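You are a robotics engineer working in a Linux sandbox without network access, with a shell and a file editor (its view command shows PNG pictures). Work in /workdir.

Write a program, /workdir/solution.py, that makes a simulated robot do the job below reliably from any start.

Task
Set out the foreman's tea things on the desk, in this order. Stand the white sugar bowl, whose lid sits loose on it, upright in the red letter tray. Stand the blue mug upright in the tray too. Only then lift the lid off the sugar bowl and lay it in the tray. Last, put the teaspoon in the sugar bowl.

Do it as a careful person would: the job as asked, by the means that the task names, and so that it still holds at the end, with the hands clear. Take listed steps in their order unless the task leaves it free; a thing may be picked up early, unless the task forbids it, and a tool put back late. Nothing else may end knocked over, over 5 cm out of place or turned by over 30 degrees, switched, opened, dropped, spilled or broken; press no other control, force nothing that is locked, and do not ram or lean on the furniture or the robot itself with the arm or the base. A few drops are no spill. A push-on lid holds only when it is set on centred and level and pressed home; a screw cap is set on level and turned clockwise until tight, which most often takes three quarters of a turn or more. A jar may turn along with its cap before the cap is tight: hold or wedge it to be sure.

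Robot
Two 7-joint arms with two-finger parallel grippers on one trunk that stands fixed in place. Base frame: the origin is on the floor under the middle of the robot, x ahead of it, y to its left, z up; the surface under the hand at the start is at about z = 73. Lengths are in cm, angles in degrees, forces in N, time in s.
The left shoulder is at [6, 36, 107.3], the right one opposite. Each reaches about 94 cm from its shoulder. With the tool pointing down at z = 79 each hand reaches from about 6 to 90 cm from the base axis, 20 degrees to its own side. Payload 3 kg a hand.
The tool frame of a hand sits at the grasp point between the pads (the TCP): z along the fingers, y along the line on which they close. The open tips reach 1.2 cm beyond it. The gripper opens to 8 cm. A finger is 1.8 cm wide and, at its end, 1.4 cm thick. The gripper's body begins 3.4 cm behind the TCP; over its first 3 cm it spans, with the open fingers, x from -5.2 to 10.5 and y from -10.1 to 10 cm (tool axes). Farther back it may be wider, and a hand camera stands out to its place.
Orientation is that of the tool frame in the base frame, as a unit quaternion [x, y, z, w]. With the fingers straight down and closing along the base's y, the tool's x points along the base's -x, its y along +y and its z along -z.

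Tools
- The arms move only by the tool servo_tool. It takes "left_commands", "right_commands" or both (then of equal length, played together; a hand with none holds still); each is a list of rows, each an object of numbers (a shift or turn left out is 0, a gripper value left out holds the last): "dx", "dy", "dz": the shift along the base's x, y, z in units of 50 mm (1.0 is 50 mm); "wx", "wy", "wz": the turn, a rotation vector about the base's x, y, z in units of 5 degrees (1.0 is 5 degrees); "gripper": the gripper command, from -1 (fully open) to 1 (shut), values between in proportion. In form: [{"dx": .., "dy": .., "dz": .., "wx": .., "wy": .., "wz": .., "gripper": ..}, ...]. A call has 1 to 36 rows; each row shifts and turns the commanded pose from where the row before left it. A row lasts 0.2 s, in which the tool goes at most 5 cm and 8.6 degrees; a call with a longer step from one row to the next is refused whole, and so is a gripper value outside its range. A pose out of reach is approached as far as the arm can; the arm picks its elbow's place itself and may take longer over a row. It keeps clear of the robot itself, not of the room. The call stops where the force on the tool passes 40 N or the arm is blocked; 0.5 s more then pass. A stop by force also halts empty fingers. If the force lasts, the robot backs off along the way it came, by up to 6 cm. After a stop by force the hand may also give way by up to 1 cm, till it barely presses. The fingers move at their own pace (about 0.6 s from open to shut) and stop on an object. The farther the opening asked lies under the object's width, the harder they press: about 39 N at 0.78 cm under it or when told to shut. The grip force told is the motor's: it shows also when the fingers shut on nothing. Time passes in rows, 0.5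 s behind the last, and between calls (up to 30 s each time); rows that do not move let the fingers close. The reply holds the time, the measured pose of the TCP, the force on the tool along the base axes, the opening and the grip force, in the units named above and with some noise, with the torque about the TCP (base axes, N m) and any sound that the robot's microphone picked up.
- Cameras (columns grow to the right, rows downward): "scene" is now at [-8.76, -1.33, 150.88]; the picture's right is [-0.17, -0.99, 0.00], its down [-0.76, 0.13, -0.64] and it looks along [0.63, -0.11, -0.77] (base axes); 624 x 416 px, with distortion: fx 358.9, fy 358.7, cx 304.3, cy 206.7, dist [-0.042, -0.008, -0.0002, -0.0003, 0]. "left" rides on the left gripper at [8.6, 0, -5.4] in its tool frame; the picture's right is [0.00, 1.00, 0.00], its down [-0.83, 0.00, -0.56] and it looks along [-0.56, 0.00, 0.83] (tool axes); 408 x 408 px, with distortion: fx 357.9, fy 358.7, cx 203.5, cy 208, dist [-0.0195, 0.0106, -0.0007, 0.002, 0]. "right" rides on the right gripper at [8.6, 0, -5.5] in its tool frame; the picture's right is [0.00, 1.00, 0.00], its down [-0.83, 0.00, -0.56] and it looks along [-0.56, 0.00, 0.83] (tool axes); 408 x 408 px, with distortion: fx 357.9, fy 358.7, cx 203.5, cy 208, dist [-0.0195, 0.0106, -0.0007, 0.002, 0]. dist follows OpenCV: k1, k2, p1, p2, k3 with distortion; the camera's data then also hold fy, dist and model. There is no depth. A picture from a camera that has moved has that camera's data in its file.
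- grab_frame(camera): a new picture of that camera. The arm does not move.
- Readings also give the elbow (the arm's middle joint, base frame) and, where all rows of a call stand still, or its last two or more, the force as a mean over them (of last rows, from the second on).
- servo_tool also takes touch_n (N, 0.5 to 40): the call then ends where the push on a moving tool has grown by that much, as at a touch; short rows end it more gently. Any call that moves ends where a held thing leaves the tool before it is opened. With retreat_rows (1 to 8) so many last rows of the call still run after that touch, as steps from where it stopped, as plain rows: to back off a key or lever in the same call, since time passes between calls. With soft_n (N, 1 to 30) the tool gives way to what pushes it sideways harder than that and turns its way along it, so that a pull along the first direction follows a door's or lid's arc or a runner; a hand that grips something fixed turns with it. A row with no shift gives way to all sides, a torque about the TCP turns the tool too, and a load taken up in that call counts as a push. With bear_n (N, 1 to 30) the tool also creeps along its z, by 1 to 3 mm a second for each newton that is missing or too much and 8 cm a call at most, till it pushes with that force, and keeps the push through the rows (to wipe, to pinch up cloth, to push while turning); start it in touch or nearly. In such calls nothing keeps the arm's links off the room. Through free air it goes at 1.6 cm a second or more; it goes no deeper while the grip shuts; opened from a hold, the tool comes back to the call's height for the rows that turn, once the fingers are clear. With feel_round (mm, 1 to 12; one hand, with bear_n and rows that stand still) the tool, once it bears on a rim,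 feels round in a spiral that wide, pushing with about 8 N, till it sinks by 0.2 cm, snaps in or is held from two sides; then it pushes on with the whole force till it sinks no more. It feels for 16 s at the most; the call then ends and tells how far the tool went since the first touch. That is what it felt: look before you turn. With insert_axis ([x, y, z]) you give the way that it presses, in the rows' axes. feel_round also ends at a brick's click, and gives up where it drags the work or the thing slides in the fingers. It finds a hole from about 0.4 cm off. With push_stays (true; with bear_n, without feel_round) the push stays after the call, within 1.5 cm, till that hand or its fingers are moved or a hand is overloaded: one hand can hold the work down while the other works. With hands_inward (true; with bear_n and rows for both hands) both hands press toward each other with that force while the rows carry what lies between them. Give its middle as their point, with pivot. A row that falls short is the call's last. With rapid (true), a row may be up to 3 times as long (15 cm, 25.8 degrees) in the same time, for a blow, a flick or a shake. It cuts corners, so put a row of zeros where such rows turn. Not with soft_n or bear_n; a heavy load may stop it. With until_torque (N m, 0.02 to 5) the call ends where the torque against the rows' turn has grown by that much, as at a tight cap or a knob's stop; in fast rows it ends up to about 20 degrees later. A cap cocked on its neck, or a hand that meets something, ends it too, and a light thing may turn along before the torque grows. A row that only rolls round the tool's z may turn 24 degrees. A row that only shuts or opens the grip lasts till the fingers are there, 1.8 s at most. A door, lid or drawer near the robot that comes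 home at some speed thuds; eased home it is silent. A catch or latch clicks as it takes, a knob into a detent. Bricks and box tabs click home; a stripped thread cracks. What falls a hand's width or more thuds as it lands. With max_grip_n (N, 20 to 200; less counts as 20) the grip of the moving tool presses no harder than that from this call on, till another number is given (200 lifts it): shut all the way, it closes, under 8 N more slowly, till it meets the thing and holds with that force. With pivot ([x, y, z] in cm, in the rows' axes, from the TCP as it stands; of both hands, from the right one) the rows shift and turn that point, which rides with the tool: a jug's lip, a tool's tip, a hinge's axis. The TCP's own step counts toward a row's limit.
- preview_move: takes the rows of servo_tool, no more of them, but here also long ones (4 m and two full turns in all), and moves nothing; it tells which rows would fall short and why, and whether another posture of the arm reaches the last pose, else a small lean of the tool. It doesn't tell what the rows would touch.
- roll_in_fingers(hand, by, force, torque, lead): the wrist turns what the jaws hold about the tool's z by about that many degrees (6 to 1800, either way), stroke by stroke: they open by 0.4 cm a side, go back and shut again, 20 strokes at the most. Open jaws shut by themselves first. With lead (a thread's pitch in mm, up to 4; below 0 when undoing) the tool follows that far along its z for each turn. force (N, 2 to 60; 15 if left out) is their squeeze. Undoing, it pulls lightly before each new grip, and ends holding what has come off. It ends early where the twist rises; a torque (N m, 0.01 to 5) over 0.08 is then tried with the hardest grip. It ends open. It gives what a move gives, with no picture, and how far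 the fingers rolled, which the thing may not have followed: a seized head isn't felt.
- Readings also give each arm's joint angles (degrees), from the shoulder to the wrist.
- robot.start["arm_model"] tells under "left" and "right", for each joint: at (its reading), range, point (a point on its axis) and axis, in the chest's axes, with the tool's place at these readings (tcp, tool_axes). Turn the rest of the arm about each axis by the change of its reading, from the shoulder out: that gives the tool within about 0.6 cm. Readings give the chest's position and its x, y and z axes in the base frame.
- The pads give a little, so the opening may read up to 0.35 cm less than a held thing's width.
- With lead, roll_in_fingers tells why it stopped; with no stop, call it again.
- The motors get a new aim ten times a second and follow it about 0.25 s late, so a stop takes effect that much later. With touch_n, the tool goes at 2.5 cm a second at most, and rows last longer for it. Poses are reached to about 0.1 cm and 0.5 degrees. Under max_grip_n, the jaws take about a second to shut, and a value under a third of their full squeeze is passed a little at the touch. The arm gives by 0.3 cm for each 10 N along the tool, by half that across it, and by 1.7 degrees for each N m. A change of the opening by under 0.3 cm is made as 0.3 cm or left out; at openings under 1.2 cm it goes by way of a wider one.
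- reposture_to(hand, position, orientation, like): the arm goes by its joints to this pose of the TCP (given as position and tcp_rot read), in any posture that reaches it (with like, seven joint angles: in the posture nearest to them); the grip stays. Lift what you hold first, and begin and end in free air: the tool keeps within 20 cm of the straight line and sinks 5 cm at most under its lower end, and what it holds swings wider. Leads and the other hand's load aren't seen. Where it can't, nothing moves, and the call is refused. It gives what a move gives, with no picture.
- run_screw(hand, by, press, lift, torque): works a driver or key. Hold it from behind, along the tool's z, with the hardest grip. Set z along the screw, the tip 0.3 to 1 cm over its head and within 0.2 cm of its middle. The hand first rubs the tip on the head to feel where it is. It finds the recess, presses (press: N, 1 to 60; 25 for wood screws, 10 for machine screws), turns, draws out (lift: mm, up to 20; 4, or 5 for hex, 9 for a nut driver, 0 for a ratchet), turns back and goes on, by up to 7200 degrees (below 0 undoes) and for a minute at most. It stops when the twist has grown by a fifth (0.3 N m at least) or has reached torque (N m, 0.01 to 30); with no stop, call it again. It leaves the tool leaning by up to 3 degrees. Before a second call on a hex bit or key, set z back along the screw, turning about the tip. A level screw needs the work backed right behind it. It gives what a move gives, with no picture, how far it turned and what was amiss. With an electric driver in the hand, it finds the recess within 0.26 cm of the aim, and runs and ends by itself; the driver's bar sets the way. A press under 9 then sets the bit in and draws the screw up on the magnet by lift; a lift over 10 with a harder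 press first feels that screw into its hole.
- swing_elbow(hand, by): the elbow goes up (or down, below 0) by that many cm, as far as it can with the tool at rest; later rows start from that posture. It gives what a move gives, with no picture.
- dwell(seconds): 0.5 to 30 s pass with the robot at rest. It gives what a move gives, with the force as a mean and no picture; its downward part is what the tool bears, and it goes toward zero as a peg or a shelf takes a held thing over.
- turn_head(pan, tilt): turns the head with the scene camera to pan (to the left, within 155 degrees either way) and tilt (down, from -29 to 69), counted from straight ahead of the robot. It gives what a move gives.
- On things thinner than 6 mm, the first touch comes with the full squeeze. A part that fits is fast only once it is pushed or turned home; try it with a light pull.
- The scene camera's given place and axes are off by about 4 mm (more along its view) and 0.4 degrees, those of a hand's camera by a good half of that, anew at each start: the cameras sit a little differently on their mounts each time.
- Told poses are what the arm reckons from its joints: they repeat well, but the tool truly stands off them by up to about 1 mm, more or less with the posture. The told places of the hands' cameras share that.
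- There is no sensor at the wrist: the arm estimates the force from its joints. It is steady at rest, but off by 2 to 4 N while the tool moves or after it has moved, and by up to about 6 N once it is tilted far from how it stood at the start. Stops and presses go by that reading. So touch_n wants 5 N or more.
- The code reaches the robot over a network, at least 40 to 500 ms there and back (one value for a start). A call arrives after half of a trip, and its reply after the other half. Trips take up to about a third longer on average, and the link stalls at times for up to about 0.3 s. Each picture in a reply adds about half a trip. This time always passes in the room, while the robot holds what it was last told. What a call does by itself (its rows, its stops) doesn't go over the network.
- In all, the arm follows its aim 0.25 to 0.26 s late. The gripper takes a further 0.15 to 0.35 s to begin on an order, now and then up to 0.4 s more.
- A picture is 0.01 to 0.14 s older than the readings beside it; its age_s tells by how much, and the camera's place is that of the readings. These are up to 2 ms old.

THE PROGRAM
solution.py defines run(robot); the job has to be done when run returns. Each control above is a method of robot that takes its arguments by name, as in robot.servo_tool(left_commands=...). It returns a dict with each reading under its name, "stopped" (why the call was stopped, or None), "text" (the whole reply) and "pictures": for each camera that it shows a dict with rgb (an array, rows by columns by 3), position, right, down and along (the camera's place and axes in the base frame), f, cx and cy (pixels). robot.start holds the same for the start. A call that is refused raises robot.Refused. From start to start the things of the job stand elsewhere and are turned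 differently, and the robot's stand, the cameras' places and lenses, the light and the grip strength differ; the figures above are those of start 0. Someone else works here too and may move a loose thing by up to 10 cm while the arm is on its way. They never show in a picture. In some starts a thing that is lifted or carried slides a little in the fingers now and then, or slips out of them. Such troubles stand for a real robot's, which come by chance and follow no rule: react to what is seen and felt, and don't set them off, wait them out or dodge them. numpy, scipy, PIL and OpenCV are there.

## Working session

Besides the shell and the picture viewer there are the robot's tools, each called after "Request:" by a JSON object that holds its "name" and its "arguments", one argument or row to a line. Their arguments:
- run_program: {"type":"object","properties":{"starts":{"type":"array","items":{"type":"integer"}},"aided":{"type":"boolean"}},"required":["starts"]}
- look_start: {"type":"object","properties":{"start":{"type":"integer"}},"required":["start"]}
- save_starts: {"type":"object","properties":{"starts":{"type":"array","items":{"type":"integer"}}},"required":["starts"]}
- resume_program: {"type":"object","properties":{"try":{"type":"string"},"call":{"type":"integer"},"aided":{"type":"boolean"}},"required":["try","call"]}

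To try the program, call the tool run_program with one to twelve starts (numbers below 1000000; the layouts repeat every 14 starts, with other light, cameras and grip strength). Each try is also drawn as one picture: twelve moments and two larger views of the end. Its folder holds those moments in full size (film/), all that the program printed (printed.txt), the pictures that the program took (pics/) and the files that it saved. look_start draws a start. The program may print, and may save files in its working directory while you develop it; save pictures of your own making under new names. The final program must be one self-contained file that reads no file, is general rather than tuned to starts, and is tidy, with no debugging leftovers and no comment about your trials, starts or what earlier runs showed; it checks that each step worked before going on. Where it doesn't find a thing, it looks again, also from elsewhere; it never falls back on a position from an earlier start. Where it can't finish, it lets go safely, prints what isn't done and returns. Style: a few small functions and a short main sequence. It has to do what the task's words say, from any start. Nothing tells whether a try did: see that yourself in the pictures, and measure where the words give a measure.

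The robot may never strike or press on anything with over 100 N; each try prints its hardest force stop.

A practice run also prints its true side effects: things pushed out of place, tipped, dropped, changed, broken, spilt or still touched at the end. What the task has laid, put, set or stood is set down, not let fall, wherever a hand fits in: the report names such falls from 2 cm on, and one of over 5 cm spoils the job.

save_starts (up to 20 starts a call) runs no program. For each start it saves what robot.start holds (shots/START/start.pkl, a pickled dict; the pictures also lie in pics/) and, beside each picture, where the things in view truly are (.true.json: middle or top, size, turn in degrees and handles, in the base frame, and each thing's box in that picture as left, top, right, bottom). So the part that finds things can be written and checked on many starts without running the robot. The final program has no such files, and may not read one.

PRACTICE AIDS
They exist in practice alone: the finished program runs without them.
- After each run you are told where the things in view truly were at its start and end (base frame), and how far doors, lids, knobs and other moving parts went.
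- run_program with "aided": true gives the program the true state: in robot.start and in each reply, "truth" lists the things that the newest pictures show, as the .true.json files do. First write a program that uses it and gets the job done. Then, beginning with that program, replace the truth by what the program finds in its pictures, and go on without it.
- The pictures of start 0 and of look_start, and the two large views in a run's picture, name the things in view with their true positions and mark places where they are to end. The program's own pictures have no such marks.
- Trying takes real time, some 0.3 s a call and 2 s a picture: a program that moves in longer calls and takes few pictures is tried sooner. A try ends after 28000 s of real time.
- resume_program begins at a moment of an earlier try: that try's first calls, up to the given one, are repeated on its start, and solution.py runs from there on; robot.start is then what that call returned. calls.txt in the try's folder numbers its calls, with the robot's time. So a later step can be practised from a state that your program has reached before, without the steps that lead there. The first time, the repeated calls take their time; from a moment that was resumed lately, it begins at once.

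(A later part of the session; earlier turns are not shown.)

View /workdir/runs/027_start61/film.png

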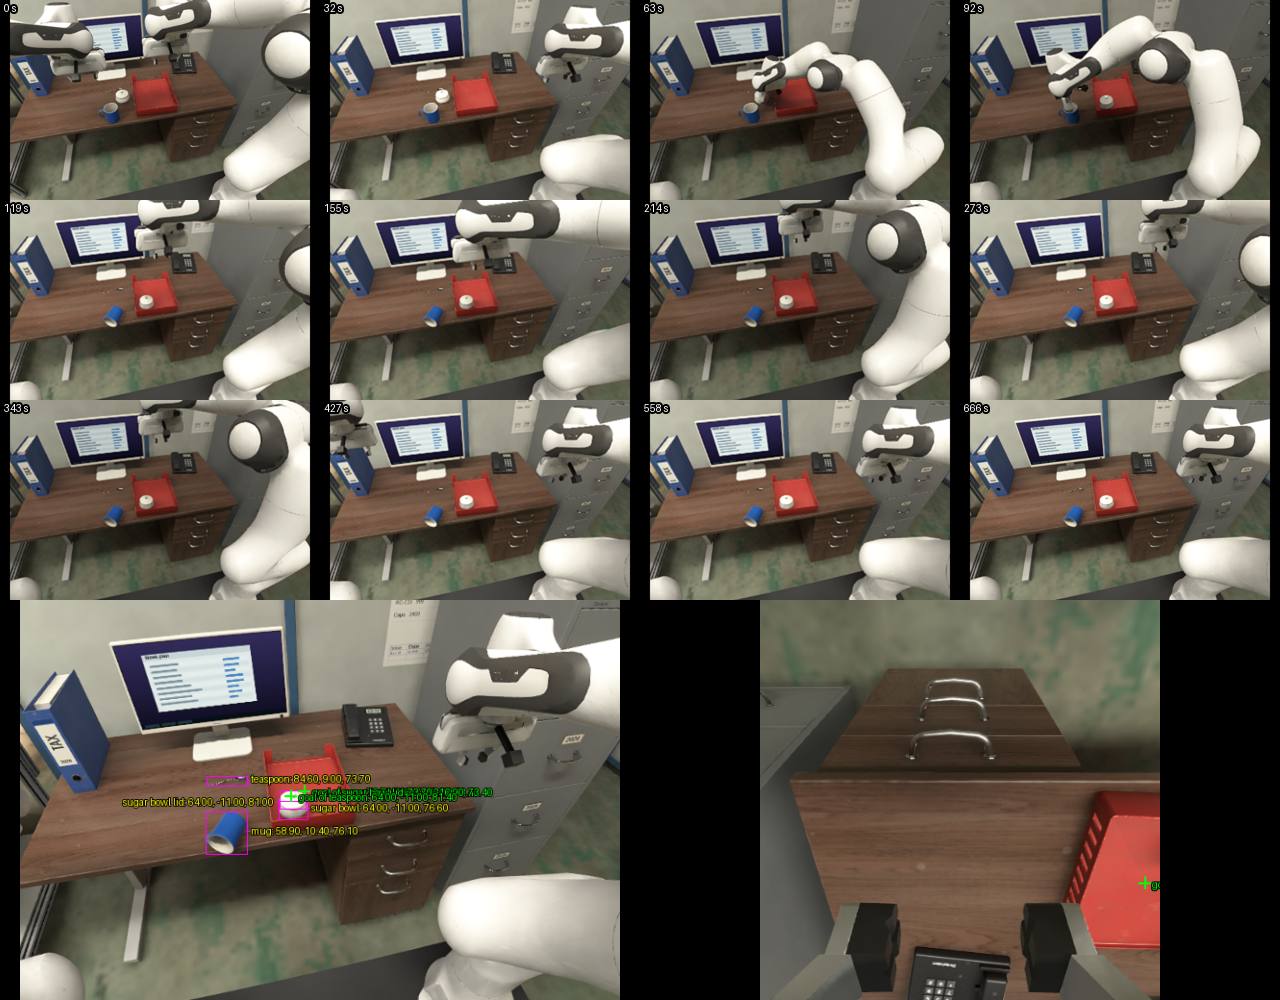

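```bash
cd /workdir; python3 - <<'E'
import cv2,numpy as np
ims=[]
for s in range(54,66):
    im=cv2.imread(f'runs/027_start{s}/film.png')[600:1000,20:620]
    im=cv2.imread(sorted(__import__('glob').glob(f'runs/027_start{s}/film/*.png'))[-1])
    hsv=cv2.cvtColor(im,cv2.COLOR_BGR2HSV); m=((hsv[...,0]<6)|(hsv[...,0]>174))&(hsv[...,1]>150)&(hsv[...,2]>80)
    y,x=np.median(np.nonzero(m),axis=1).astype(int); y=np.clip(y,55,im.shape[0]-55); x=np.clip(x,85,im.shape[1]-85)
    c=cv2.resize(im[y-55:y+55,x-85:x+85],None,fx=2,fy=2,interpolation=cv2.INTER_CUBIC); cv2.putText(c,str(s),(4,18),0,.6,(0,255,255),2); ims.append(c)
cv2.imwrite('dev/ends.png',np.vstack([np.hstack(ims[i:i+4]) for i in range(0,12,4)]))
E
grep -H "^mug: \(stopped\|it \)" runs/*/printed.txt | cut -c1-120; echo; ls -d runs/01[5-9]* runs/02* | wc -l; for n in bowl lid spoon; do echo $n $(cat runs/01[5-9]*/printed.txt runs/02*/printed.txt | grep -c "^$n: .*left the tool"); done
```

```text
runs/008_start0/printed.txt:mug: it came down on something
runs/008_start4/printed.txt:mug: stopped in row 11 (left hand): the held thing left the tool; the commanded pose is now 
runs/019_start19/printed.txt:mug: stopped in row 5 (right hand): the held thing left the tool; the commanded pose is now
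runs/027_start61/printed.txt:mug: stopped in row 7 (right hand): the held thing left the tool; the commanded pose is now

85
bowl 6
lid 1
spoon 9
```

View /workdir/dev/ends.png

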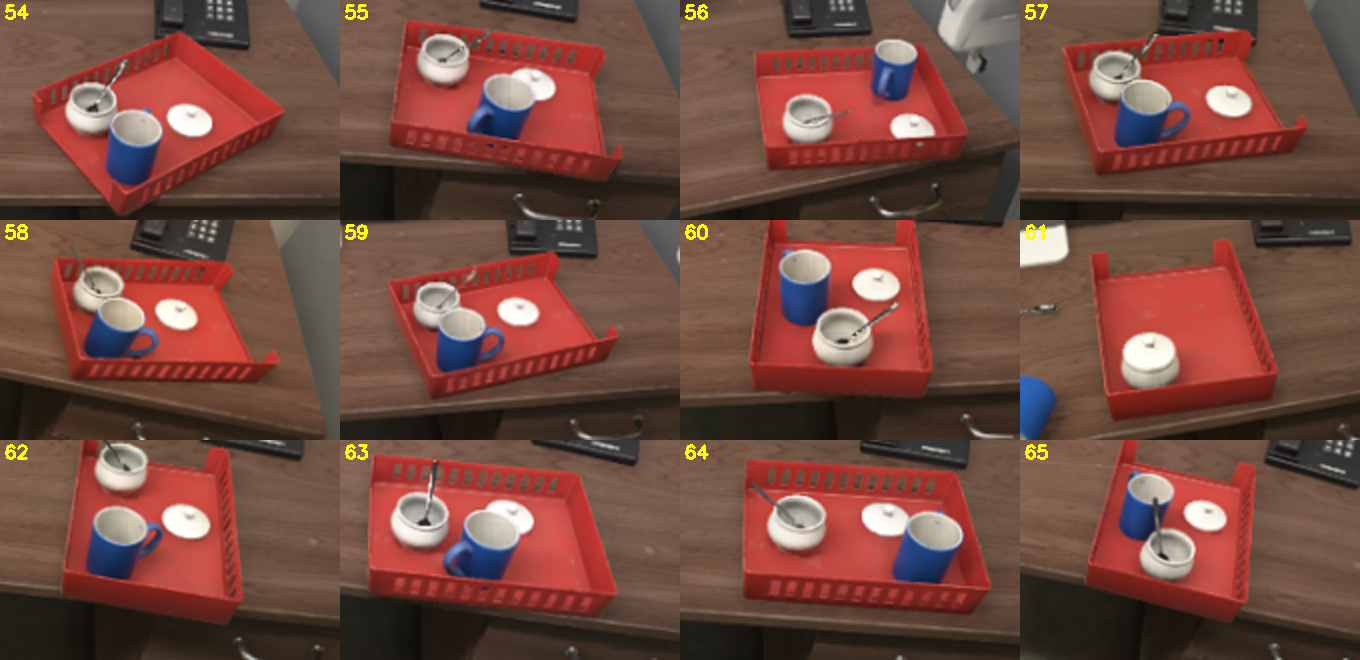

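View /workdir/runs/027_start55/film.png

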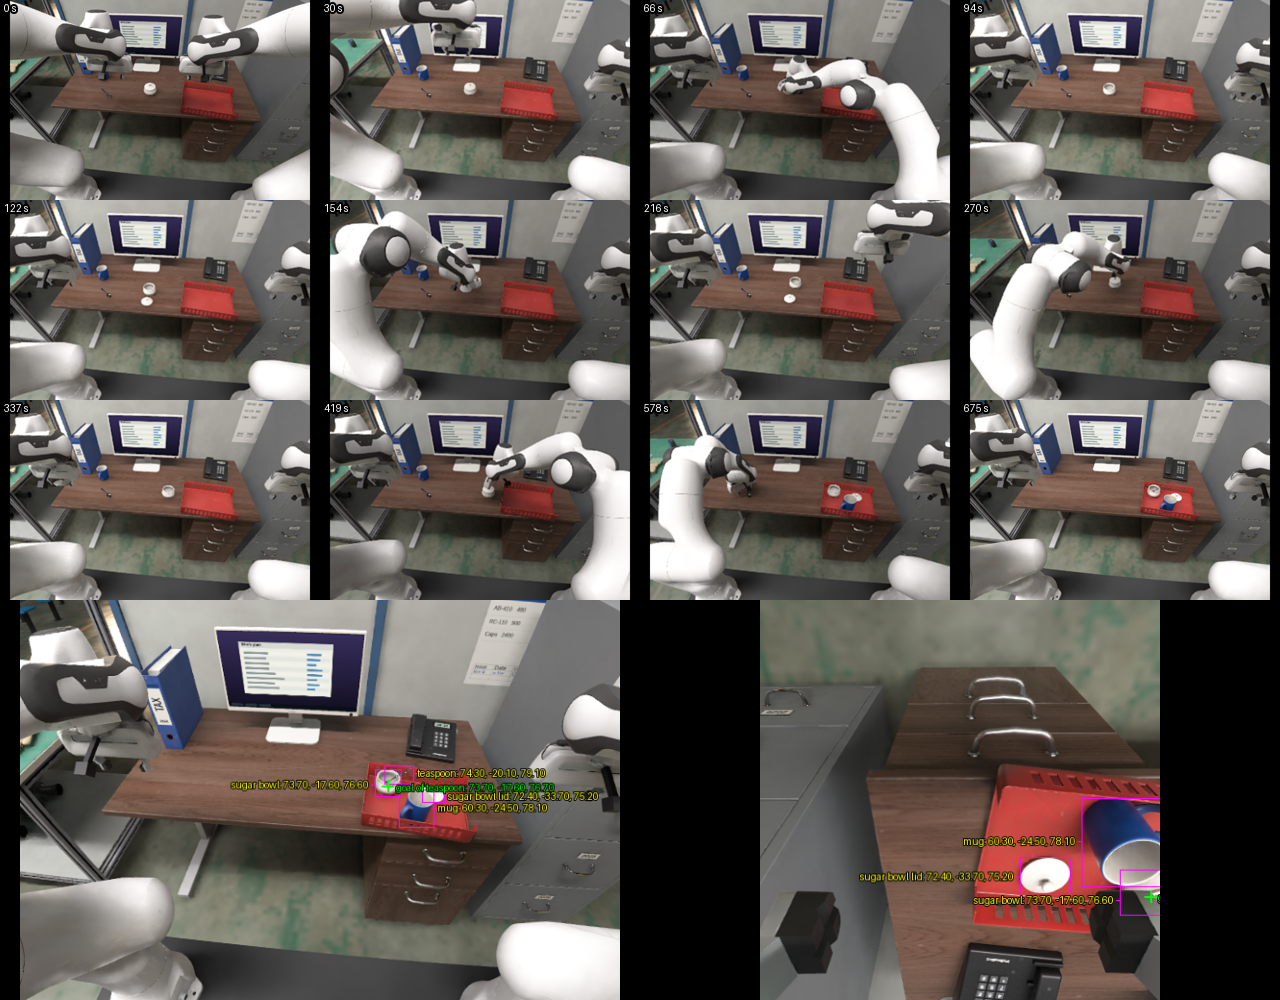

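```bash
cd /workdir; grep -H "^bowl: \|^lid: " runs/01[5-9]*/printed.txt runs/02*/printed.txt | cut -c6-110; ls runs/027_start55/pics | head -80 | tr '\n' ' '
```

```text
015_start10/printed.txt:bowl: it dropped from under its lid
015_start3/printed.txt:bowl: it dropped from under its lid
015_start4/printed.txt:lid: the bowl is not to be seen
015_start4/printed.txt:lid: the fingers missed it
015_start4/printed.txt:lid: the fingers met something
015_start4/printed.txt:lid: the fingers met something
015_start4/printed.txt:lid: the fingers met something
015_start4/printed.txt:lid: the fingers met something
015_start4/printed.txt:lid: the fingers met something
015_start4/printed.txt:lid: the bowl is not to be seen
015_start4/printed.txt:lid: the fingers met something
015_start4/printed.txt:lid: the fingers met something
015_start9/printed.txt:bowl: stopped in row 4 (left hand): the held thing left the tool; the commanded po
016_start1/printed.txt:bowl: injected slip
016_start1/printed.txt:bowl: the fingers met something
016_start1/printed.txt:bowl: the fingers met something
016_start1/printed.txt:bowl: the fingers did not get low enough
016_start11/printed.txt:bowl: injected slip
016_start11/printed.txt:lid: injected slip
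016_start12/printed.txt:bowl: it slid in the fingers
016_start12/printed.txt:lid: injected slip
016_start12/printed.txt:lid: the lid is not to be seen
016_start12/printed.txt:lid: the lid is not to be seen
016_start12/printed.txt:lid: the lid is not to be seen
016_start12/printed.txt:lid: the lid is not to be seen
016_start12/printed.txt:lid: the lid is not to be seen
016_start12/printed.txt:lid: the lid is not to be seen
016_start12/printed.txt:lid: the lid is not to be seen
016_start12/printed.txt:lid: the lid is not to be seen
016_start12/printed.txt:lid: the lid is not to be seen
016_start13/printed.txt:bowl: injected slip
016_start13/printed.txt:lid: the lid is not to be seen
016_start13/printed.txt:lid: the lid is not to be seen
016_start13/printed.txt:lid: injected slip
016_start13/printed.txt:lid: the lid is not to be seen
016_start2/printed.txt:bowl: injected slip
016_start2/printed.txt:lid: injected slip
016_start6/printed.txt:bowl: injected slip
016_start6/printed.txt:bowl: the fingers did not get low enough
016_start6/printed.txt:bowl: the fingers missed it
016_start6/printed.txt:lid: the lid is not to be seen
016_start6/printed.txt:lid: the lid is not to be seen
016_start6/printed.txt:lid: there is no room for the hand
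016_start6/printed.txt:lid: there is no room for the hand
016_start6/printed.txt:lid: there is no room for the hand
016_start6/printed.txt:lid: there is no room for the hand
016_start6/printed.txt:lid: there is no room for the hand
016_start6/printed.txt:lid: there is no room for the hand
016_start6/printed.txt:lid: there is no room for the hand
016_start6/printed.txt:lid: there is no room for the hand
017_start14/printed.txt:bowl: it dropped from under its lid
017_start8/printed.txt:bowl: the fingers met something
017_start8/printed.txt:bowl: stopped in row 6 (right hand): the held thing left the tool; the commanded p
018_start19/printed.txt:bowl: the bowl is not to be seen
018_start19/printed.txt:bowl: the bowl is not to be seen
019_start22/printed.txt:bowl: it slid in the fingers
019_start23/printed.txt:bowl: stopped in row 4 (left hand): the held thing left the tool; the commanded p
019_start25/printed.txt:bowl: the fingers met something
020_start27/printed.txt:bowl: it slid in the fingers
020_start28/printed.txt:bowl: it slid in the fingers
021_start26/printed.txt:bowl: it slid in the fingers
021_start29/printed.txt:bowl: it dropped from under its lid
021_start4/printed.txt:bowl: it dropped from under its lid
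022_start32/printed.txt:bowl: stopped in row 5 (left hand): the held thing left the tool; the commanded p
022_start36/printed.txt:bowl: it slid in the fingers
023_start50/printed.txt:bowl: stopped in row 6 (right hand): the held thing left the tool; the commanded 
023_start50/printed.txt:bowl: it slid in the fingers
025_start46/printed.txt:bowl: it slid in the fingers
027_start55/printed.txt:bowl: it slid in the fingers
027_start55/printed.txt:lid: the bowl is not to be seen
027_start55/printed.txt:lid: stopped in row 6 (left hand): the held thing left the tool; the commanded po
027_start55/printed.txt:bowl: it dropped from under its lid
027_start56/printed.txt:bowl: stopped in row 5 (right hand): the held thing left the tool; the commanded 
000_left.json 000_left.png 000_right.json 000_right.png 000_scene.json 000_scene.png 001_left.json 001_left.png 003_left.json 003_left.png 006_right.json 006_right.png 008_right.json 008_right.png 015_left.json 015_left.png 018_left.json 018_left.png 024_right.json 024_right.png 026_right.json 026_right.png 030_right.json 030_right.png 032_right.json 032_right.png 044_right.json 044_right.png 047_right.json 047_right.png 051_left.json 051_left.png 065_right.json 065_right.png 069_left.json 069_left.png 073_left.json 073_left.png 075_left.json 075_left.png 084_left.json 084_left.png 096_right.json 096_right.png 099_left.json 099_left.png 102_left.json 102_left.png 104_left.json 104_left.png 119_right.json 119_right.png 122_left.json 122_left.png 125_left.json 125_left.png 127_left.json 127_left.png 135_left.json 135_left.png 146_left.json 146_left.png 150_right.json 150_right.png 155_left.json 155_left.png 157_left.json 157_left.png 167_left.json 167_left.png 168_left.json 168_left.png 171_left.json 171_left.png 175_right.json 175_right.png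 187_right.json 187_right.png 190_left.json 190_left.png 
```

```bash
cd /workdir; for r in 019_start22 020_start27 021_start26 022_start36 025_start46; do echo "== $r"; n=$(grep -n "MISHAP it slid\|MISHAP.*slid" runs/$r/log.txt | head -1 | cut -d: -f1); sed -n "$((n-5)),$((n+16))p" runs/$r/log.txt | sed 's/ j=\[[^]]*\]//; s/, /,/g' | cut -c1-150; done
```

```text
== 019_start22
  50.6 r n=6 T [72.72,13.0,79.22,44.65,19.89,-0.08] F=[0.3,-0.4,3.6] w=7.99  
  52.0 r n=4  [72.72,13.01,79.23,44.63,19.94,0.03] F=[0.4,-0.6,3.4] w=7.99  
  53.9 r n=4  [72.66,13.05,79.19,45.19,19.9,-0.17] F=[-1.4,0.4,2.5] w=7.92  
HELD bowl [72.9,13.3,77.1] -173.0 tilt 12 foot 72.7
  55.6 r n=3  [72.65,13.04,80.62,45.19,19.9,-0.17] F=[-0.1,-0.5,-2.3] w=7.7  
MISHAP <run_path>.Mishap: it slid in the fingers
HELD bowl [72.9,13.3,77.1] -173.0 tilt 12 foot 72.7
  57.1 r n=4  [72.65,13.04,80.63,45.19,19.9,-0.17] F=[-0.1,-0.5,-2.2] w=7.7  
HELD bowl [72.9,13.3,77.1] -173.0 tilt 12 foot 72.7
LIDALONE False 7.7
HELD bowl [72.9,13.3,78.5] -173.0 tilt 12 foot 74.1
  58.5 r n=2  [72.64,13.08,82.01,45.13,19.78,-0.12] F=[-1.9,2.5,-1.6] w=7.7  
HELD bowl [72.9,13.3,78.5] -173.0 tilt 12 foot 74.1
LIDALONE False 7.7
HELD bowl [73.0,13.3,77.7] -173.0 tilt 12 foot 73.3
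  59.8 r n=2 T [72.7,13.11,81.2,45.19,19.9,-0.17] F=[-0.4,2.3,-0.3] w=7.7  
HELD bowl [73.0,13.3,76.8] -173.0 tilt 12 foot 72.3
  62.0 r n=12 T [72.72,13.08,80.2,45.19,19.9,-0.17] F=[-0.2,0.8,-0.3] w=7.7 STOP the force on the tool changed by as much as w 
RELEASE bowl
HELD bowl [72.4,12.7,76.2] -178.0 tilt 0 foot 73.0
  63.5 r n=4  [72.71,13.09,80.2,45.19,19.9,-0.17] F=[-0.9,1.3,2.1] w=7.99  
  65.1 r n=5  [70.84,11.16,80.64,45.19,19.9,-0.17] F=[-0.5,1.9,0.7] w=7.99  
== 020_start27
  52.4 r n=6 T [72.77,12.83,79.25,45.14,19.88,-0.16] F=[0.0,0.3,3.4] w=7.97 STOP the force on the tool changed by as much as w 
  53.9 r n=4  [72.76,12.83,79.26,45.14,19.88,-0.16] F=[0.1,0.0,3.1] w=7.97  
  55.8 r n=4  [72.72,12.89,79.29,45.14,19.88,-0.16] F=[-0.1,1.0,1.7] w=7.87  
HELD bowl [72.7,13.1,77.2] -175.0 tilt 21 foot 72.0
  57.2 r n=3  [72.7,12.89,80.73,45.01,19.93,-0.03] F=[-0.2,1.6,-3.1] w=7.69  
MISHAP <run_path>.Mishap: it slid in the fingers
HELD bowl [72.7,13.1,77.3] -175.0 tilt 21 foot 72.0
  58.7 r n=4  [72.74,12.87,80.77,44.91,20.04,-0.06] F=[0.8,0.2,-2.6] w=7.66  
HELD bowl [72.7,13.1,77.3] -175.0 tilt 21 foot 72.0
LIDALONE False 7.66
HELD bowl [72.7,13.2,78.5] -175.0 tilt 21 foot 73.2
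  60.2 r n=2  [72.74,13.02,82.0,44.91,20.04,-0.06] F=[0.3,0.3,-2.1] w=7.66  
HELD bowl [72.7,13.2,78.5] -175.0 tilt 21 foot 73.2
LIDALONE False 7.66
HELD bowl [72.8,13.2,77.5] -175.0 tilt 21 foot 72.3
  61.6 r n=2 T [72.77,13.0,81.03,45.01,19.93,-0.03] F=[0.0,1.2,-0.8] w=7.66  
HELD bowl [72.8,13.2,77.0] -175.0 tilt 21 foot 71.8
  63.6 r n=12 T [72.8,12.98,80.55,45.01,19.93,-0.03] F=[-0.1,1.2,-1.0] w=7.66 STOP the force on the tool changed by as much as w 
HELD bowl [72.8,13.2,77.0] -175.0 tilt 21 foot 71.8
  64.9 r n=10 T [72.8,12.98,80.55,45.01,19.93,-0.03] F=[0.1,1.1,-1.4] w=7.66 STOP the force on the tool changed by as much as w 
RELEASE bowl
HELD bowl [71.8,12.3,76.2] -173.0 tilt 0 foot 73.0
== 021_start26
  46.0 r n=6 T [72.57,7.95,79.13,44.92,19.9,-0.12] F=[-0.5,0.7,2.4] w=8.0  
  47.4 r n=4  [72.58,7.95,79.17,44.92,19.9,-0.12] F=[-0.5,0.7,2.4] w=8.0  
  49.2 r n=4  [72.58,7.95,79.16,44.92,19.9,-0.12] F=[-0.1,0.6,2.4] w=7.85  
HELD bowl [73.1,8.5,76.4] -172.0 tilt 1 foot 73.1
  51.9 r n=3  [72.59,7.96,80.69,44.89,19.73,-0.18] F=[-0.7,1.1,-0.5] w=7.65  
MISHAP <run_path>.Mishap: it slid in the fingers
HELD bowl [73.1,8.5,76.4] -172.0 tilt 1 foot 73.1
  53.3 r n=4  [72.58,7.96,80.67,44.89,19.73,-0.18] F=[-0.7,1.1,-0.4] w=7.65  
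HELD bowl [73.1,8.5,76.4] -172.0 tilt 1 foot 73.1
LIDALONE False 7.65
HELD bowl [73.1,8.5,77.2] -172.0 tilt 1 foot 73.9
  54.3 r n=1  [72.6,7.96,81.46,44.78,19.74,-0.16] F=[0.6,0.7,-2.8] w=7.65  
FAULT capture 0 2
HELD bowl [73.2,8.5,76.9] -172.0 tilt 1 foot 73.6
  55.9 r n=1 T [72.62,8.0,81.16,44.89,19.73,-0.18] F=[1.1,0.1,-0.9] w=7.65  
HELD bowl [73.2,8.5,76.3] -172.0 tilt 0 foot 73.0
  57.8 r n=12 T [72.61,7.96,80.51,44.95,19.96,-0.28] F=[1.1,0.7,-0.7] w=7.65 STOP the force on the tool changed by as much as w 
HELD bowl [73.2,8.5,76.3] -172.0 tilt 0 foot 73.0
  59.1 r n=10 T [72.6,7.97,80.5,44.96,20.06,-0.33] F=[1.3,0.3,-0.8] w=7.65 STOP the force on the tool changed by as much as w 
HELD bowl [73.2,8.5,76.2] -172.0 tilt 0 foot 73.0
  60.5 r n=4  [72.62,7.97,80.51,44.74,19.82,0.06] F=[1.0,0.3,1.3] w=8.0  
HELD bowl [73.2,8.5,76.2] -172.0 tilt 0 foot 73.0
== 022_start36
  58.0 l n=6 T [72.73,13.03,79.27,-59.94,19.97,-0.05] F=[0.1,-0.4,4.8] w=8.0  
  59.6 l n=4  [72.73,13.03,79.26,-60.03,20.02,-0.14] F=[0.2,-0.4,5.0] w=8.0  
  61.7 l n=4  [72.74,13.02,79.25,-60.03,20.02,-0.14] F=[-1.6,-0.7,5.9] w=7.94  
HELD bowl [72.8,12.7,76.9] 174.0 tilt 9 foot 72.8
  63.9 l n=3  [72.67,13.01,80.5,-60.03,20.02,-0.14] F=[1.0,-1.4,-3.6] w=7.68  
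MISHAP <run_path>.Mishap: it slid in the fingers
HELD bowl [72.8,12.7,76.9] 174.0 tilt 9 foot 72.8
  65.5 l n=4  [72.67,13.01,80.5,-60.03,20.02,-0.14] F=[1.0,-1.4,-3.6] w=7.68  
HELD bowl [72.8,12.7,76.9] 174.0 tilt 9 foot 72.8
LIDALONE False 7.68
HELD bowl [72.8,12.6,78.3] 174.0 tilt 9 foot 74.1
  67.4 l n=2  [72.68,12.96,81.89,-60.03,20.02,-0.14] F=[0.6,-0.3,-3.7] w=7.68  
HELD bowl [72.8,12.7,78.3] 174.0 tilt 9 foot 74.1
LIDALONE False 7.68
HELD bowl [72.8,12.7,77.5] 174.0 tilt 9 foot 73.3
  69.2 l n=2 T [72.64,13.03,81.04,-60.03,20.02,-0.14] F=[0.8,-0.5,-2.5] w=7.68  
HELD bowl [72.8,12.6,76.6] 174.0 tilt 9 foot 72.5
  71.6 l n=12 T [72.69,12.98,80.22,-60.03,20.02,-0.14] F=[1.6,0.0,-1.9] w=7.68 STOP the force on the tool changed by as much as w 
HELD bowl [72.8,12.6,76.6] 174.0 tilt 9 foot 72.5
  73.0 l n=9 T [72.71,12.98,80.22,-60.03,20.02,-0.14] F=[1.5,0.1,-2.0] w=7.68 STOP the force on the tool changed by as much as w 
RELEASE bowl
HELD bowl [72.5,13.2,76.2] 170.0 tilt 0 foot 73.0
== 025_start46
  48.6 l n=6 T [72.88,13.12,79.12,-60.0,-0.06,0.1] F=[-1.4,-0.4,3.0] w=8.01  
  50.0 l n=4  [72.88,13.11,79.11,-60.0,-0.06,0.1] F=[-0.6,-0.8,3.0] w=8.01  
  51.6 l n=4  [72.88,13.11,79.11,-60.0,-0.06,0.1] F=[-2.3,-0.9,4.8] w=7.94  
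HELD bowl [73.0,12.9,76.2] 176.0 tilt 0 foot 73.0
  53.4 l n=3  [72.87,13.08,80.66,-60.0,0.08,0.31] F=[-0.3,-0.6,-0.6] w=7.66  
MISHAP <run_path>.Mishap: it slid in the fingers
HELD bowl [73.0,12.9,76.2] 176.0 tilt 0 foot 73.0
  54.8 l n=4  [72.87,13.08,80.66,-60.0,0.08,0.31] F=[-0.2,-0.5,-0.3] w=7.66  
HELD bowl [73.0,12.9,76.2] 176.0 tilt 0 foot 73.0
LIDALONE False 7.66
HELD bowl [73.0,12.9,76.2] 176.0 tilt 0 foot 73.0
  56.0 l n=2  [72.84,13.07,81.96,-60.0,-0.02,0.26] F=[0.7,-1.2,-1.9] w=7.66  
HELD bowl [73.0,12.9,76.2] 176.0 tilt 0 foot 73.0
LIDALONE True 7.66
HELD lid [66.4,15.3,99.2] -140.0 tilt 0 foot 97.4
  58.4 l n=8  [66.24,15.33,98.09,-19.23,-0.09,-0.13] F=[-0.2,-0.3,-0.8] w=7.66  
HELD lid [66.4,15.3,99.2] -140.0 tilt 0 foot 97.4
LOOK 7 1.3s | bowl q0.65 e=[-0.08,0.05] | spoon q0.34 e=[0.5,0.12] 0
HELD lid [63.8,21.0,78.9] 179.0 tilt 0 foot 77.1
  62.2 l n=8  [63.67,21.13,77.83,-60.0,0.06,-0.1] F=[-0.7,-0.1,-0.3] w=7.66  
HELD lid [63.9,21.0,77.0] 179.0 tilt 0 foot 75.2
  63.6 l n=4 T [63.73,21.14,75.93,-60.0,0.06,-0.1] F=[0.2,0.6,0.7] w=7.66  
```

```bash
cd /workdir; for r in 015_start10 015_start3 017_start14 021_start29 021_start4; do echo "== $r"; n=$(grep -n "MISHAP.*under its lid" runs/$r/log.txt | head -1 | cut -d: -f1); sed -n "$((n-13)),$((n))p" runs/$r/log.txt | sed 's/ j=\[[^]]*\]//; s/, /,/g' | grep -v "^PLAN\|^LOOK" | cut -c1-150; done
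```

```text
== 015_start10
HELD bowl [72.7,4.0,76.2] -172.0 tilt 0 foot 73.0
  64.4 r n=4  [72.08,3.4,80.67,47.21,20.08,-0.1] F=[-0.1,-0.1,-0.2] w=8.0  
HELD bowl [72.8,4.1,76.2] -171.0 tilt 0 foot 73.0
  66.4 r n=4  [72.09,3.41,80.76,47.21,20.08,-0.1] F=[0.0,-3.2,2.3] w=7.56  
HELD bowl [72.8,4.1,76.2] -172.0 tilt 0 foot 73.0
  67.3 r n=1  [72.06,3.43,81.33,47.15,19.96,-0.04] F=[-1.4,-0.7,-1.1] w=7.56  
HELD bowl [72.8,4.1,76.2] -172.0 tilt 0 foot 73.0
  70.3 r n=11  [70.17,-21.3,88.33,60.17,20.08,0.21] F=[-0.1,0.3,-2.1] w=7.56  
HELD bowl [72.8,4.1,76.2] -172.0 tilt 0 foot 73.0
HELD bowl [72.8,4.1,76.2] -172.0 tilt 0 foot 73.0
LIDALONE True 7.56
MISHAP <run_path>.Mishap: it dropped from under its lid
== 015_start3
HELD bowl [74.8,-18.4,76.6] -164.0 tilt 0 foot 73.4
  70.3 r n=4  [74.58,-18.84,79.64,59.96,19.92,-0.05] F=[-1.0,1.6,1.3] w=7.99  
HELD bowl [74.8,-18.4,76.6] -164.0 tilt 0 foot 73.4
  71.9 r n=4  [74.63,-18.81,81.21,60.07,19.91,-0.07] F=[-0.7,1.7,0.9] w=7.99  
HELD bowl [75.1,-17.9,76.6] -149.0 tilt 0 foot 73.4
  73.9 r n=4  [74.6,-18.81,81.19,60.04,19.87,0.09] F=[-0.5,1.3,1.1] w=7.58  
HELD bowl [75.1,-17.9,76.6] -149.0 tilt 0 foot 73.4
  76.3 r n=8  [74.56,-18.82,88.4,60.05,19.81,-0.01] F=[-0.2,3.0,-0.6] w=7.58  
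HELD bowl [75.1,-17.9,76.6] -149.0 tilt 0 foot 73.4
HELD bowl [75.1,-17.9,76.6] -149.0 tilt 0 foot 73.4
LIDALONE True 7.58
MISHAP <run_path>.Mishap: it dropped from under its lid
== 017_start14
  47.5 r n=6 T [72.98,3.23,79.33,44.77,19.99,0.12] F=[-0.1,2.6,1.1] w=8.0 STOP the force on the tool changed by as much as w 
  48.8 r n=4  [73.0,3.23,79.36,44.89,20.09,0.05] F=[-0.2,2.8,1.2] w=8.0  
  50.6 r n=4  [73.0,3.24,79.36,44.89,20.09,0.05] F=[-0.8,3.0,1.3] w=7.89  
HELD bowl [73.0,3.3,77.4] -174.0 tilt 10 foot 73.0
  52.5 r n=3  [72.98,3.35,80.89,44.88,19.98,0.1] F=[0.1,2.9,-5.0] w=7.74  
HELD bowl [75.8,-33.0,84.8] -179.0 tilt 10 foot 80.5
  56.8 r n=13  [75.79,-32.96,88.38,40.33,20.19,-0.17] F=[0.7,3.3,-3.5] w=7.74  
HELD bowl [75.8,-33.0,84.8] -179.0 tilt 10 foot 80.5
HELD bowl [75.8,-33.0,84.8] -179.0 tilt 10 foot 80.5
LIDALONE True 7.74
MISHAP <run_path>.Mishap: it dropped from under its lid
== 021_start29
HELD bowl [74.3,4.3,76.2] -170.0 tilt 0 foot 73.0
  69.1 r n=4  [73.93,3.98,80.76,49.56,19.99,0.16] F=[1.4,0.9,2.7] w=8.01  
HELD bowl [74.4,4.5,76.2] -167.0 tilt 0 foot 73.0
  70.9 r n=4  [73.97,3.95,80.83,49.56,19.99,0.16] F=[1.1,0.3,4.8] w=7.59  
HELD bowl [74.4,4.5,76.2] -167.0 tilt 0 foot 73.0
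  72.1 r n=2  [73.83,3.88,82.03,49.07,20.0,-0.01] F=[1.0,-1.5,1.8] w=7.59  
HELD bowl [74.4,4.5,76.2] -167.0 tilt 0 foot 73.0
  74.1 r n=7  [76.62,-17.19,88.14,59.8,20.16,-0.04] F=[1.8,0.7,1.1] w=7.59  
HELD bowl [74.4,4.5,76.2] -167.0 tilt 0 foot 73.0
HELD bowl [74.4,4.5,76.2] -167.0 tilt 0 foot 73.0
LIDALONE True 7.59
MISHAP <run_path>.Mishap: it dropped from under its lid
== 021_start4
HELD bowl [63.4,-9.6,76.6] 107.0 tilt 0 foot 73.4
  67.7 l n=4  [63.41,-9.59,81.18,-133.33,-0.0,0.0] F=[0.0,1.0,-0.9] w=7.99  
HELD bowl [63.5,-9.6,76.6] 106.0 tilt 0 foot 73.4
  69.5 l n=4  [63.41,-9.58,81.18,-133.33,-0.05,-0.11] F=[-0.5,0.6,-0.7] w=7.63  
HELD bowl [63.5,-9.6,76.6] 106.0 tilt 0 foot 73.4
  70.8 l n=4  [63.35,-9.62,85.06,-132.82,-0.11,0.05] F=[-0.3,1.2,-1.9] w=7.63  
HELD bowl [63.5,-9.6,76.6] 106.0 tilt 0 foot 73.4
  71.8 l n=1  [61.27,-11.7,84.99,-139.76,0.11,-0.04] F=[-0.6,-0.1,-2.5] w=7.63  
HELD bowl [63.5,-9.6,76.6] 106.0 tilt 0 foot 73.4
HELD bowl [63.5,-9.6,76.6] 106.0 tilt 0 foot 73.4
LIDALONE True 7.63
MISHAP <run_path>.Mishap: it dropped from under its lid
```

```bash
cd /workdir; for r in 015_start9 017_start8 019_start23 022_start32; do echo "== $r"; n=$(grep -n "MISHAP.*left the tool" runs/$r/log.txt | head -1 | cut -d: -f1); sed -n "$((n-5)),$((n+14))p" runs/$r/log.txt | sed 's/ j=\[[^]]*\]//; s/, /,/g' | grep -v "^PLAN\|TEXT" | cut -c1-130; done; cat runs/027_start56/printed.txt | cut -c1-80; sed -n 22,50p runs/027_start56/calls.txt | tr '\n' ';'
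```

```text
== 015_start9
HELD bowl [73.0,8.0,77.7] -179.0 tilt 0 foot 74.5
  53.5 l n=3  [73.08,8.13,80.9,44.94,9.97,0.1] F=[-0.9,-1.1,-3.0] w=7.93  
HELD bowl [73.0,8.0,76.2] -179.0 tilt 0 foot 73.0
  55.4 l n=13  [72.87,7.88,90.3,44.39,10.1,-0.15] F=[-0.3,-1.5,0.5] w=5.56 STOP the held thing left the tool; the commanded p 
MISHAP <run_path>.Mishap: stopped in row 4 (left hand): the held thing left the tool; the commanded pose is now the measured one
HELD bowl [73.0,8.0,76.2] -179.0 tilt 0 foot 73.0
  56.9 l n=4  [72.87,7.86,90.33,44.4,10.17,-0.31] F=[-0.2,-1.4,0.4] w=0.0  
RELEASE bowl
HELD bowl [73.0,8.0,76.2] -179.0 tilt 0 foot 73.0
  58.9 l n=4  [72.86,7.86,90.33,44.4,10.17,-0.31] F=[-0.1,-1.4,0.3] w=7.98  
  60.5 l n=5  [70.97,6.05,90.72,44.4,10.17,-0.31] F=[-0.2,-1.0,-1.1] w=7.98  
  62.0 l n=4  [71.03,6.14,97.66,44.39,10.1,-0.15] F=[-0.9,-1.6,-0.6] w=7.98  
  65.1 l n=12  [66.42,10.65,98.0,-22.84,0.05,-0.22] F=[0.0,-2.1,-0.4] w=7.98  
LOOK 7 1.0s | lidded bowl q0.69 e=[0.08,0.09] | mug q0.48 e=[0.06,-0.02] 1
  70.3 l n=13  [35.09,48.11,108.01,-0.34,-0.11,-0.0] F=[-1.5,-1.4,-0.6] w=7.98  
  74.4 r n=17  [68.58,3.86,88.82,45.12,19.92,-0.05] F=[-0.1,-1.6,-0.4] w=7.98  
LOOK 8 0.3s | lidded bowl q0.28 e=[0.24,0.13]
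== 017_start8
HELD bowl [72.9,13.0,77.7] 180.0 tilt 0 foot 74.5
  83.9 r n=3  [72.65,12.8,80.79,45.03,19.89,-0.14] F=[0.4,0.6,-4.7] w=7.9  
HELD bowl [73.3,8.1,76.2] 179.0 tilt 0 foot 73.0
  86.2 r n=10  [74.08,-0.76,88.32,42.42,20.19,-0.18] F=[0.5,2.0,-0.5] w=1.62 STOP the held thing left the tool; the commanded p 
MISHAP <run_path>.Mishap: stopped in row 6 (right hand): the held thing left the tool; the commanded pose is now the measured one
HELD bowl [73.3,8.1,76.2] 179.0 tilt 0 foot 73.0
  87.6 r n=4  [74.08,-0.74,88.3,42.44,20.15,-0.29] F=[0.5,2.0,-0.4] w=0.0  
RELEASE bowl
HELD bowl [73.3,8.1,76.2] 179.0 tilt 0 foot 73.0
  89.7 r n=4  [74.08,-0.74,88.3,42.44,20.15,-0.29] F=[0.7,2.1,-0.5] w=8.01  
  91.3 r n=5  [72.13,-2.47,88.8,42.33,20.16,-0.27] F=[1.9,1.9,0.0] w=8.01  
  92.8 r n=4  [72.13,-2.49,95.71,42.3,20.09,-0.12] F=[0.7,1.2,-1.5] w=8.01  
  94.6 r n=6  [67.82,-4.0,97.99,27.07,0.11,-0.03] F=[-0.2,1.8,-0.1] w=8.01  
LOOK 10 0.6s | lidded bowl q0.55 e=[-0.22,-0.1]
  97.5 r n=6  [68.39,3.85,88.89,44.78,20.09,0.07] F=[0.1,0.8,-0.6] w=8.01  
LOOK 11 1.6s | lidded bowl q0.36 e=[-0.1,-0.14] | spoon q0.33 e=[-0.5,-0.57] 1
  100.4 r n=2  [70.88,6.15,86.3,44.72,19.87,0.17] F=[-0.3,1.5,-0.3] w=8.01  
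== 019_start23
HELD bowl [73.1,8.2,77.7] -175.0 tilt 0 foot 74.5
  55.5 l n=3  [72.85,8.03,80.74,45.1,9.93,-0.02] F=[0.7,-0.2,-2.1] w=7.92  
HELD bowl [73.3,8.2,76.2] -174.0 tilt 0 foot 73.0
  57.4 l n=27  [72.67,7.71,90.46,42.72,10.24,0.06] F=[1.7,-1.0,-1.9] w=0.0 STOP the held thing left the tool; the commanded p 
MISHAP <run_path>.Mishap: stopped in row 4 (left hand): the held thing left the tool; the commanded pose is now the measured one
HELD bowl [73.3,8.2,76.2] -174.0 tilt 0 foot 73.0
  58.8 l n=4  [72.68,7.72,90.45,42.73,10.35,0.02] F=[1.8,-0.8,-1.9] w=0.0  
RELEASE bowl
HELD bowl [73.3,8.2,76.2] -174.0 tilt 0 foot 73.0
  60.9 l n=4  [72.68,7.72,90.45,42.73,10.35,0.02] F=[1.8,-0.9,-1.9] w=7.95  
  62.4 l n=5  [70.69,5.95,90.89,42.73,10.35,0.02] F=[1.2,-1.4,-0.6] w=7.95  
  63.9 l n=4  [70.69,5.97,97.91,42.73,10.35,0.02] F=[-0.7,-1.9,0.3] w=7.95  
  67.8 l n=15  [34.99,47.98,108.07,-0.23,0.12,-0.23] F=[2.5,-2.0,-1.0] w=7.95  
  71.2 r n=10  [52.04,-14.32,116.05,0.11,0.11,-0.0] F=[0.6,-1.8,0.1] w=7.95  
LOOK 7 0.6s | lidded bowl q0.61 e=[-0.05,-0.56]
  75.7 r n=10  [68.7,3.33,88.84,44.87,20.13,0.16] F=[-0.1,-2.2,0.6] w=7.95  
LOOK 8 0.3s | lidded bowl q0.29 e=[0.19,-0.12]
== 022_start32
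HELD bowl [73.1,13.0,77.7] -179.0 tilt 0 foot 74.5
  52.8 l n=3  [73.16,12.95,80.8,-60.0,-0.21,0.14] F=[-1.4,0.3,-1.3] w=7.94  
HELD bowl [73.7,11.5,76.2] 174.0 tilt 0 foot 73.0
  55.2 l n=13  [75.25,5.92,88.07,-83.11,-0.1,-0.24] F=[1.1,-0.8,0.1] w=2.01 STOP the held thing left the tool; the commanded p 
MISHAP <run_path>.Mishap: stopped in row 5 (left hand): the held thing left the tool; the commanded pose is now the measured one
HELD bowl [73.7,11.5,76.2] 174.0 tilt 0 foot 73.0
  56.5 l n=4  [75.25,5.93,88.08,-83.11,-0.01,-0.16] F=[-0.1,-0.7,-0.9] w=0.0  
RELEASE bowl
HELD bowl [73.7,11.5,76.2] 174.0 tilt 0 foot 73.0
  58.5 l n=4  [75.26,5.94,88.08,-83.03,-0.01,-0.16] F=[-0.1,-0.6,-0.9] w=8.0  
  60.1 l n=5  [74.93,8.47,88.47,-83.03,-0.01,-0.16] F=[0.6,-1.1,-1.1] w=8.0  
  61.4 l n=4  [74.88,8.52,95.47,-83.03,-0.01,-0.16] F=[0.2,-1.4,-0.2] w=8.0  
  65.0 l n=14  [39.89,47.0,108.0,0.11,-0.0,-0.11] F=[2.0,-1.8,1.3] w=8.0  
  68.4 r n=10  [51.98,-12.78,116.03,0.11,-0.0,0.0] F=[-1.2,-0.9,0.6] w=7.97  
LOOK 7 0.7s | lidded bowl q0.66 e=[0.05,0.21]
  72.8 r n=10  [40.01,-46.9,108.06,0.11,0.11,-0.0] F=[-1.0,-0.3,1.0] w=7.97  
  76.0 l n=13  [71.27,15.42,89.21,-60.15,9.96,0.2] F=[-0.5,-1.4,0.8] w=8.0  
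LOOK 8 0.4s | lidded bowl q0.55 e=[0.25,-0.12]
bowl: stopped in row 5 (right hand): the held thing left the tool; the commanded
spoon: stopped in row 6 (left hand): the held thing left the tool; the commanded
spoon: stopped in row 16 (left hand): the held thing left the tool; the commande
22 47.0 s servo_tool;23 47.2 s grab_frame;24 49.2 s servo_tool;25 52.5 s servo_tool;26 54.2 s servo_tool;27 56.2 s servo_tool;28 57.8 s servo_tool;29 59.5 s servo_tool;30 61.3 s servo_tool;31 63.5 s servo_tool;32 65.1 s servo_tool;33 67.2 s servo_tool;34 68.9 s servo_tool;35 70.5 s servo_tool;36 73.6 s servo_tool;37 73.8 s grab_frame;38 77.3 s servo_tool;39 77.6 s grab_frame;40 80.7 s servo_tool;41 80.9 s grab_frame;42 83.2 s servo_tool;43 83.4 s grab_frame;44 85.3 s servo_tool;45 88.7 s servo_tool;46 90.4 s servo_tool;47 92.4 s servo_tool;48 93.9 s servo_tool;49 95.6 s servo_tool;50 97.0 s servo_tool;
```

View /workdir/runs/027_start56/film.png

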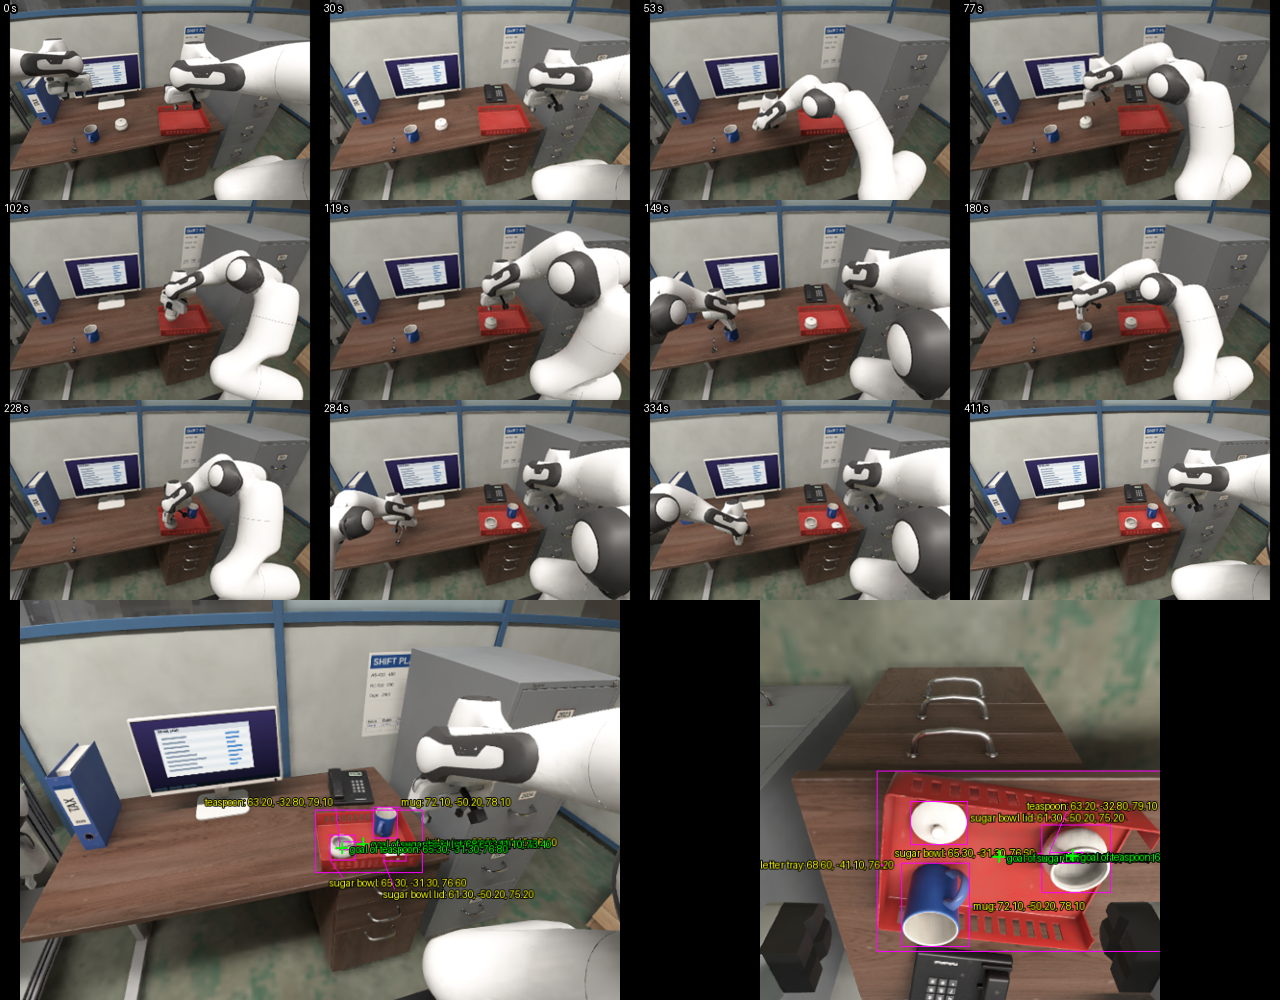

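```bash
cd /workdir; cp -r src dev/src_v13; cat runs/027_start61/pics/057_right.json | head -c 900; echo; python3 - <<'E'
import cv2,numpy as np,glob
fs=[f for f in sorted(glob.glob('runs/027_start61/pics/*.png')) if 56<=int(f.split('/')[-1][:3])<=92][:12]
ims=[]
for f in fs:
    im=cv2.resize(cv2.imread(f),(306,306)); cv2.putText(im,f.split('/')[-1][:-4],(4,16),0,.5,(0,255,255),1); ims.append(im)
while len(ims)%4: ims.append(ims[0]*0)
cv2.imwrite('dev/v.png',np.vstack([np.hstack(ims[i:i+4]) for i in range(0,len(ims),4)]))
E
```

```text
{"position": [56.73, 0.88, 96.08], "right": [-0.9946, -0.1035, 0.0048], "down": [-0.0828, 0.8223, 0.5631], "along": [-0.0623, 0.5596, -0.8264], "f": 357.9, "cx": 203.5, "cy": 208.0, "fy": 358.7, "dist": [-0.0195, 0.0106, -0.0007, 0.002, 0], "model": "radial", "age_s": 0.033}
```

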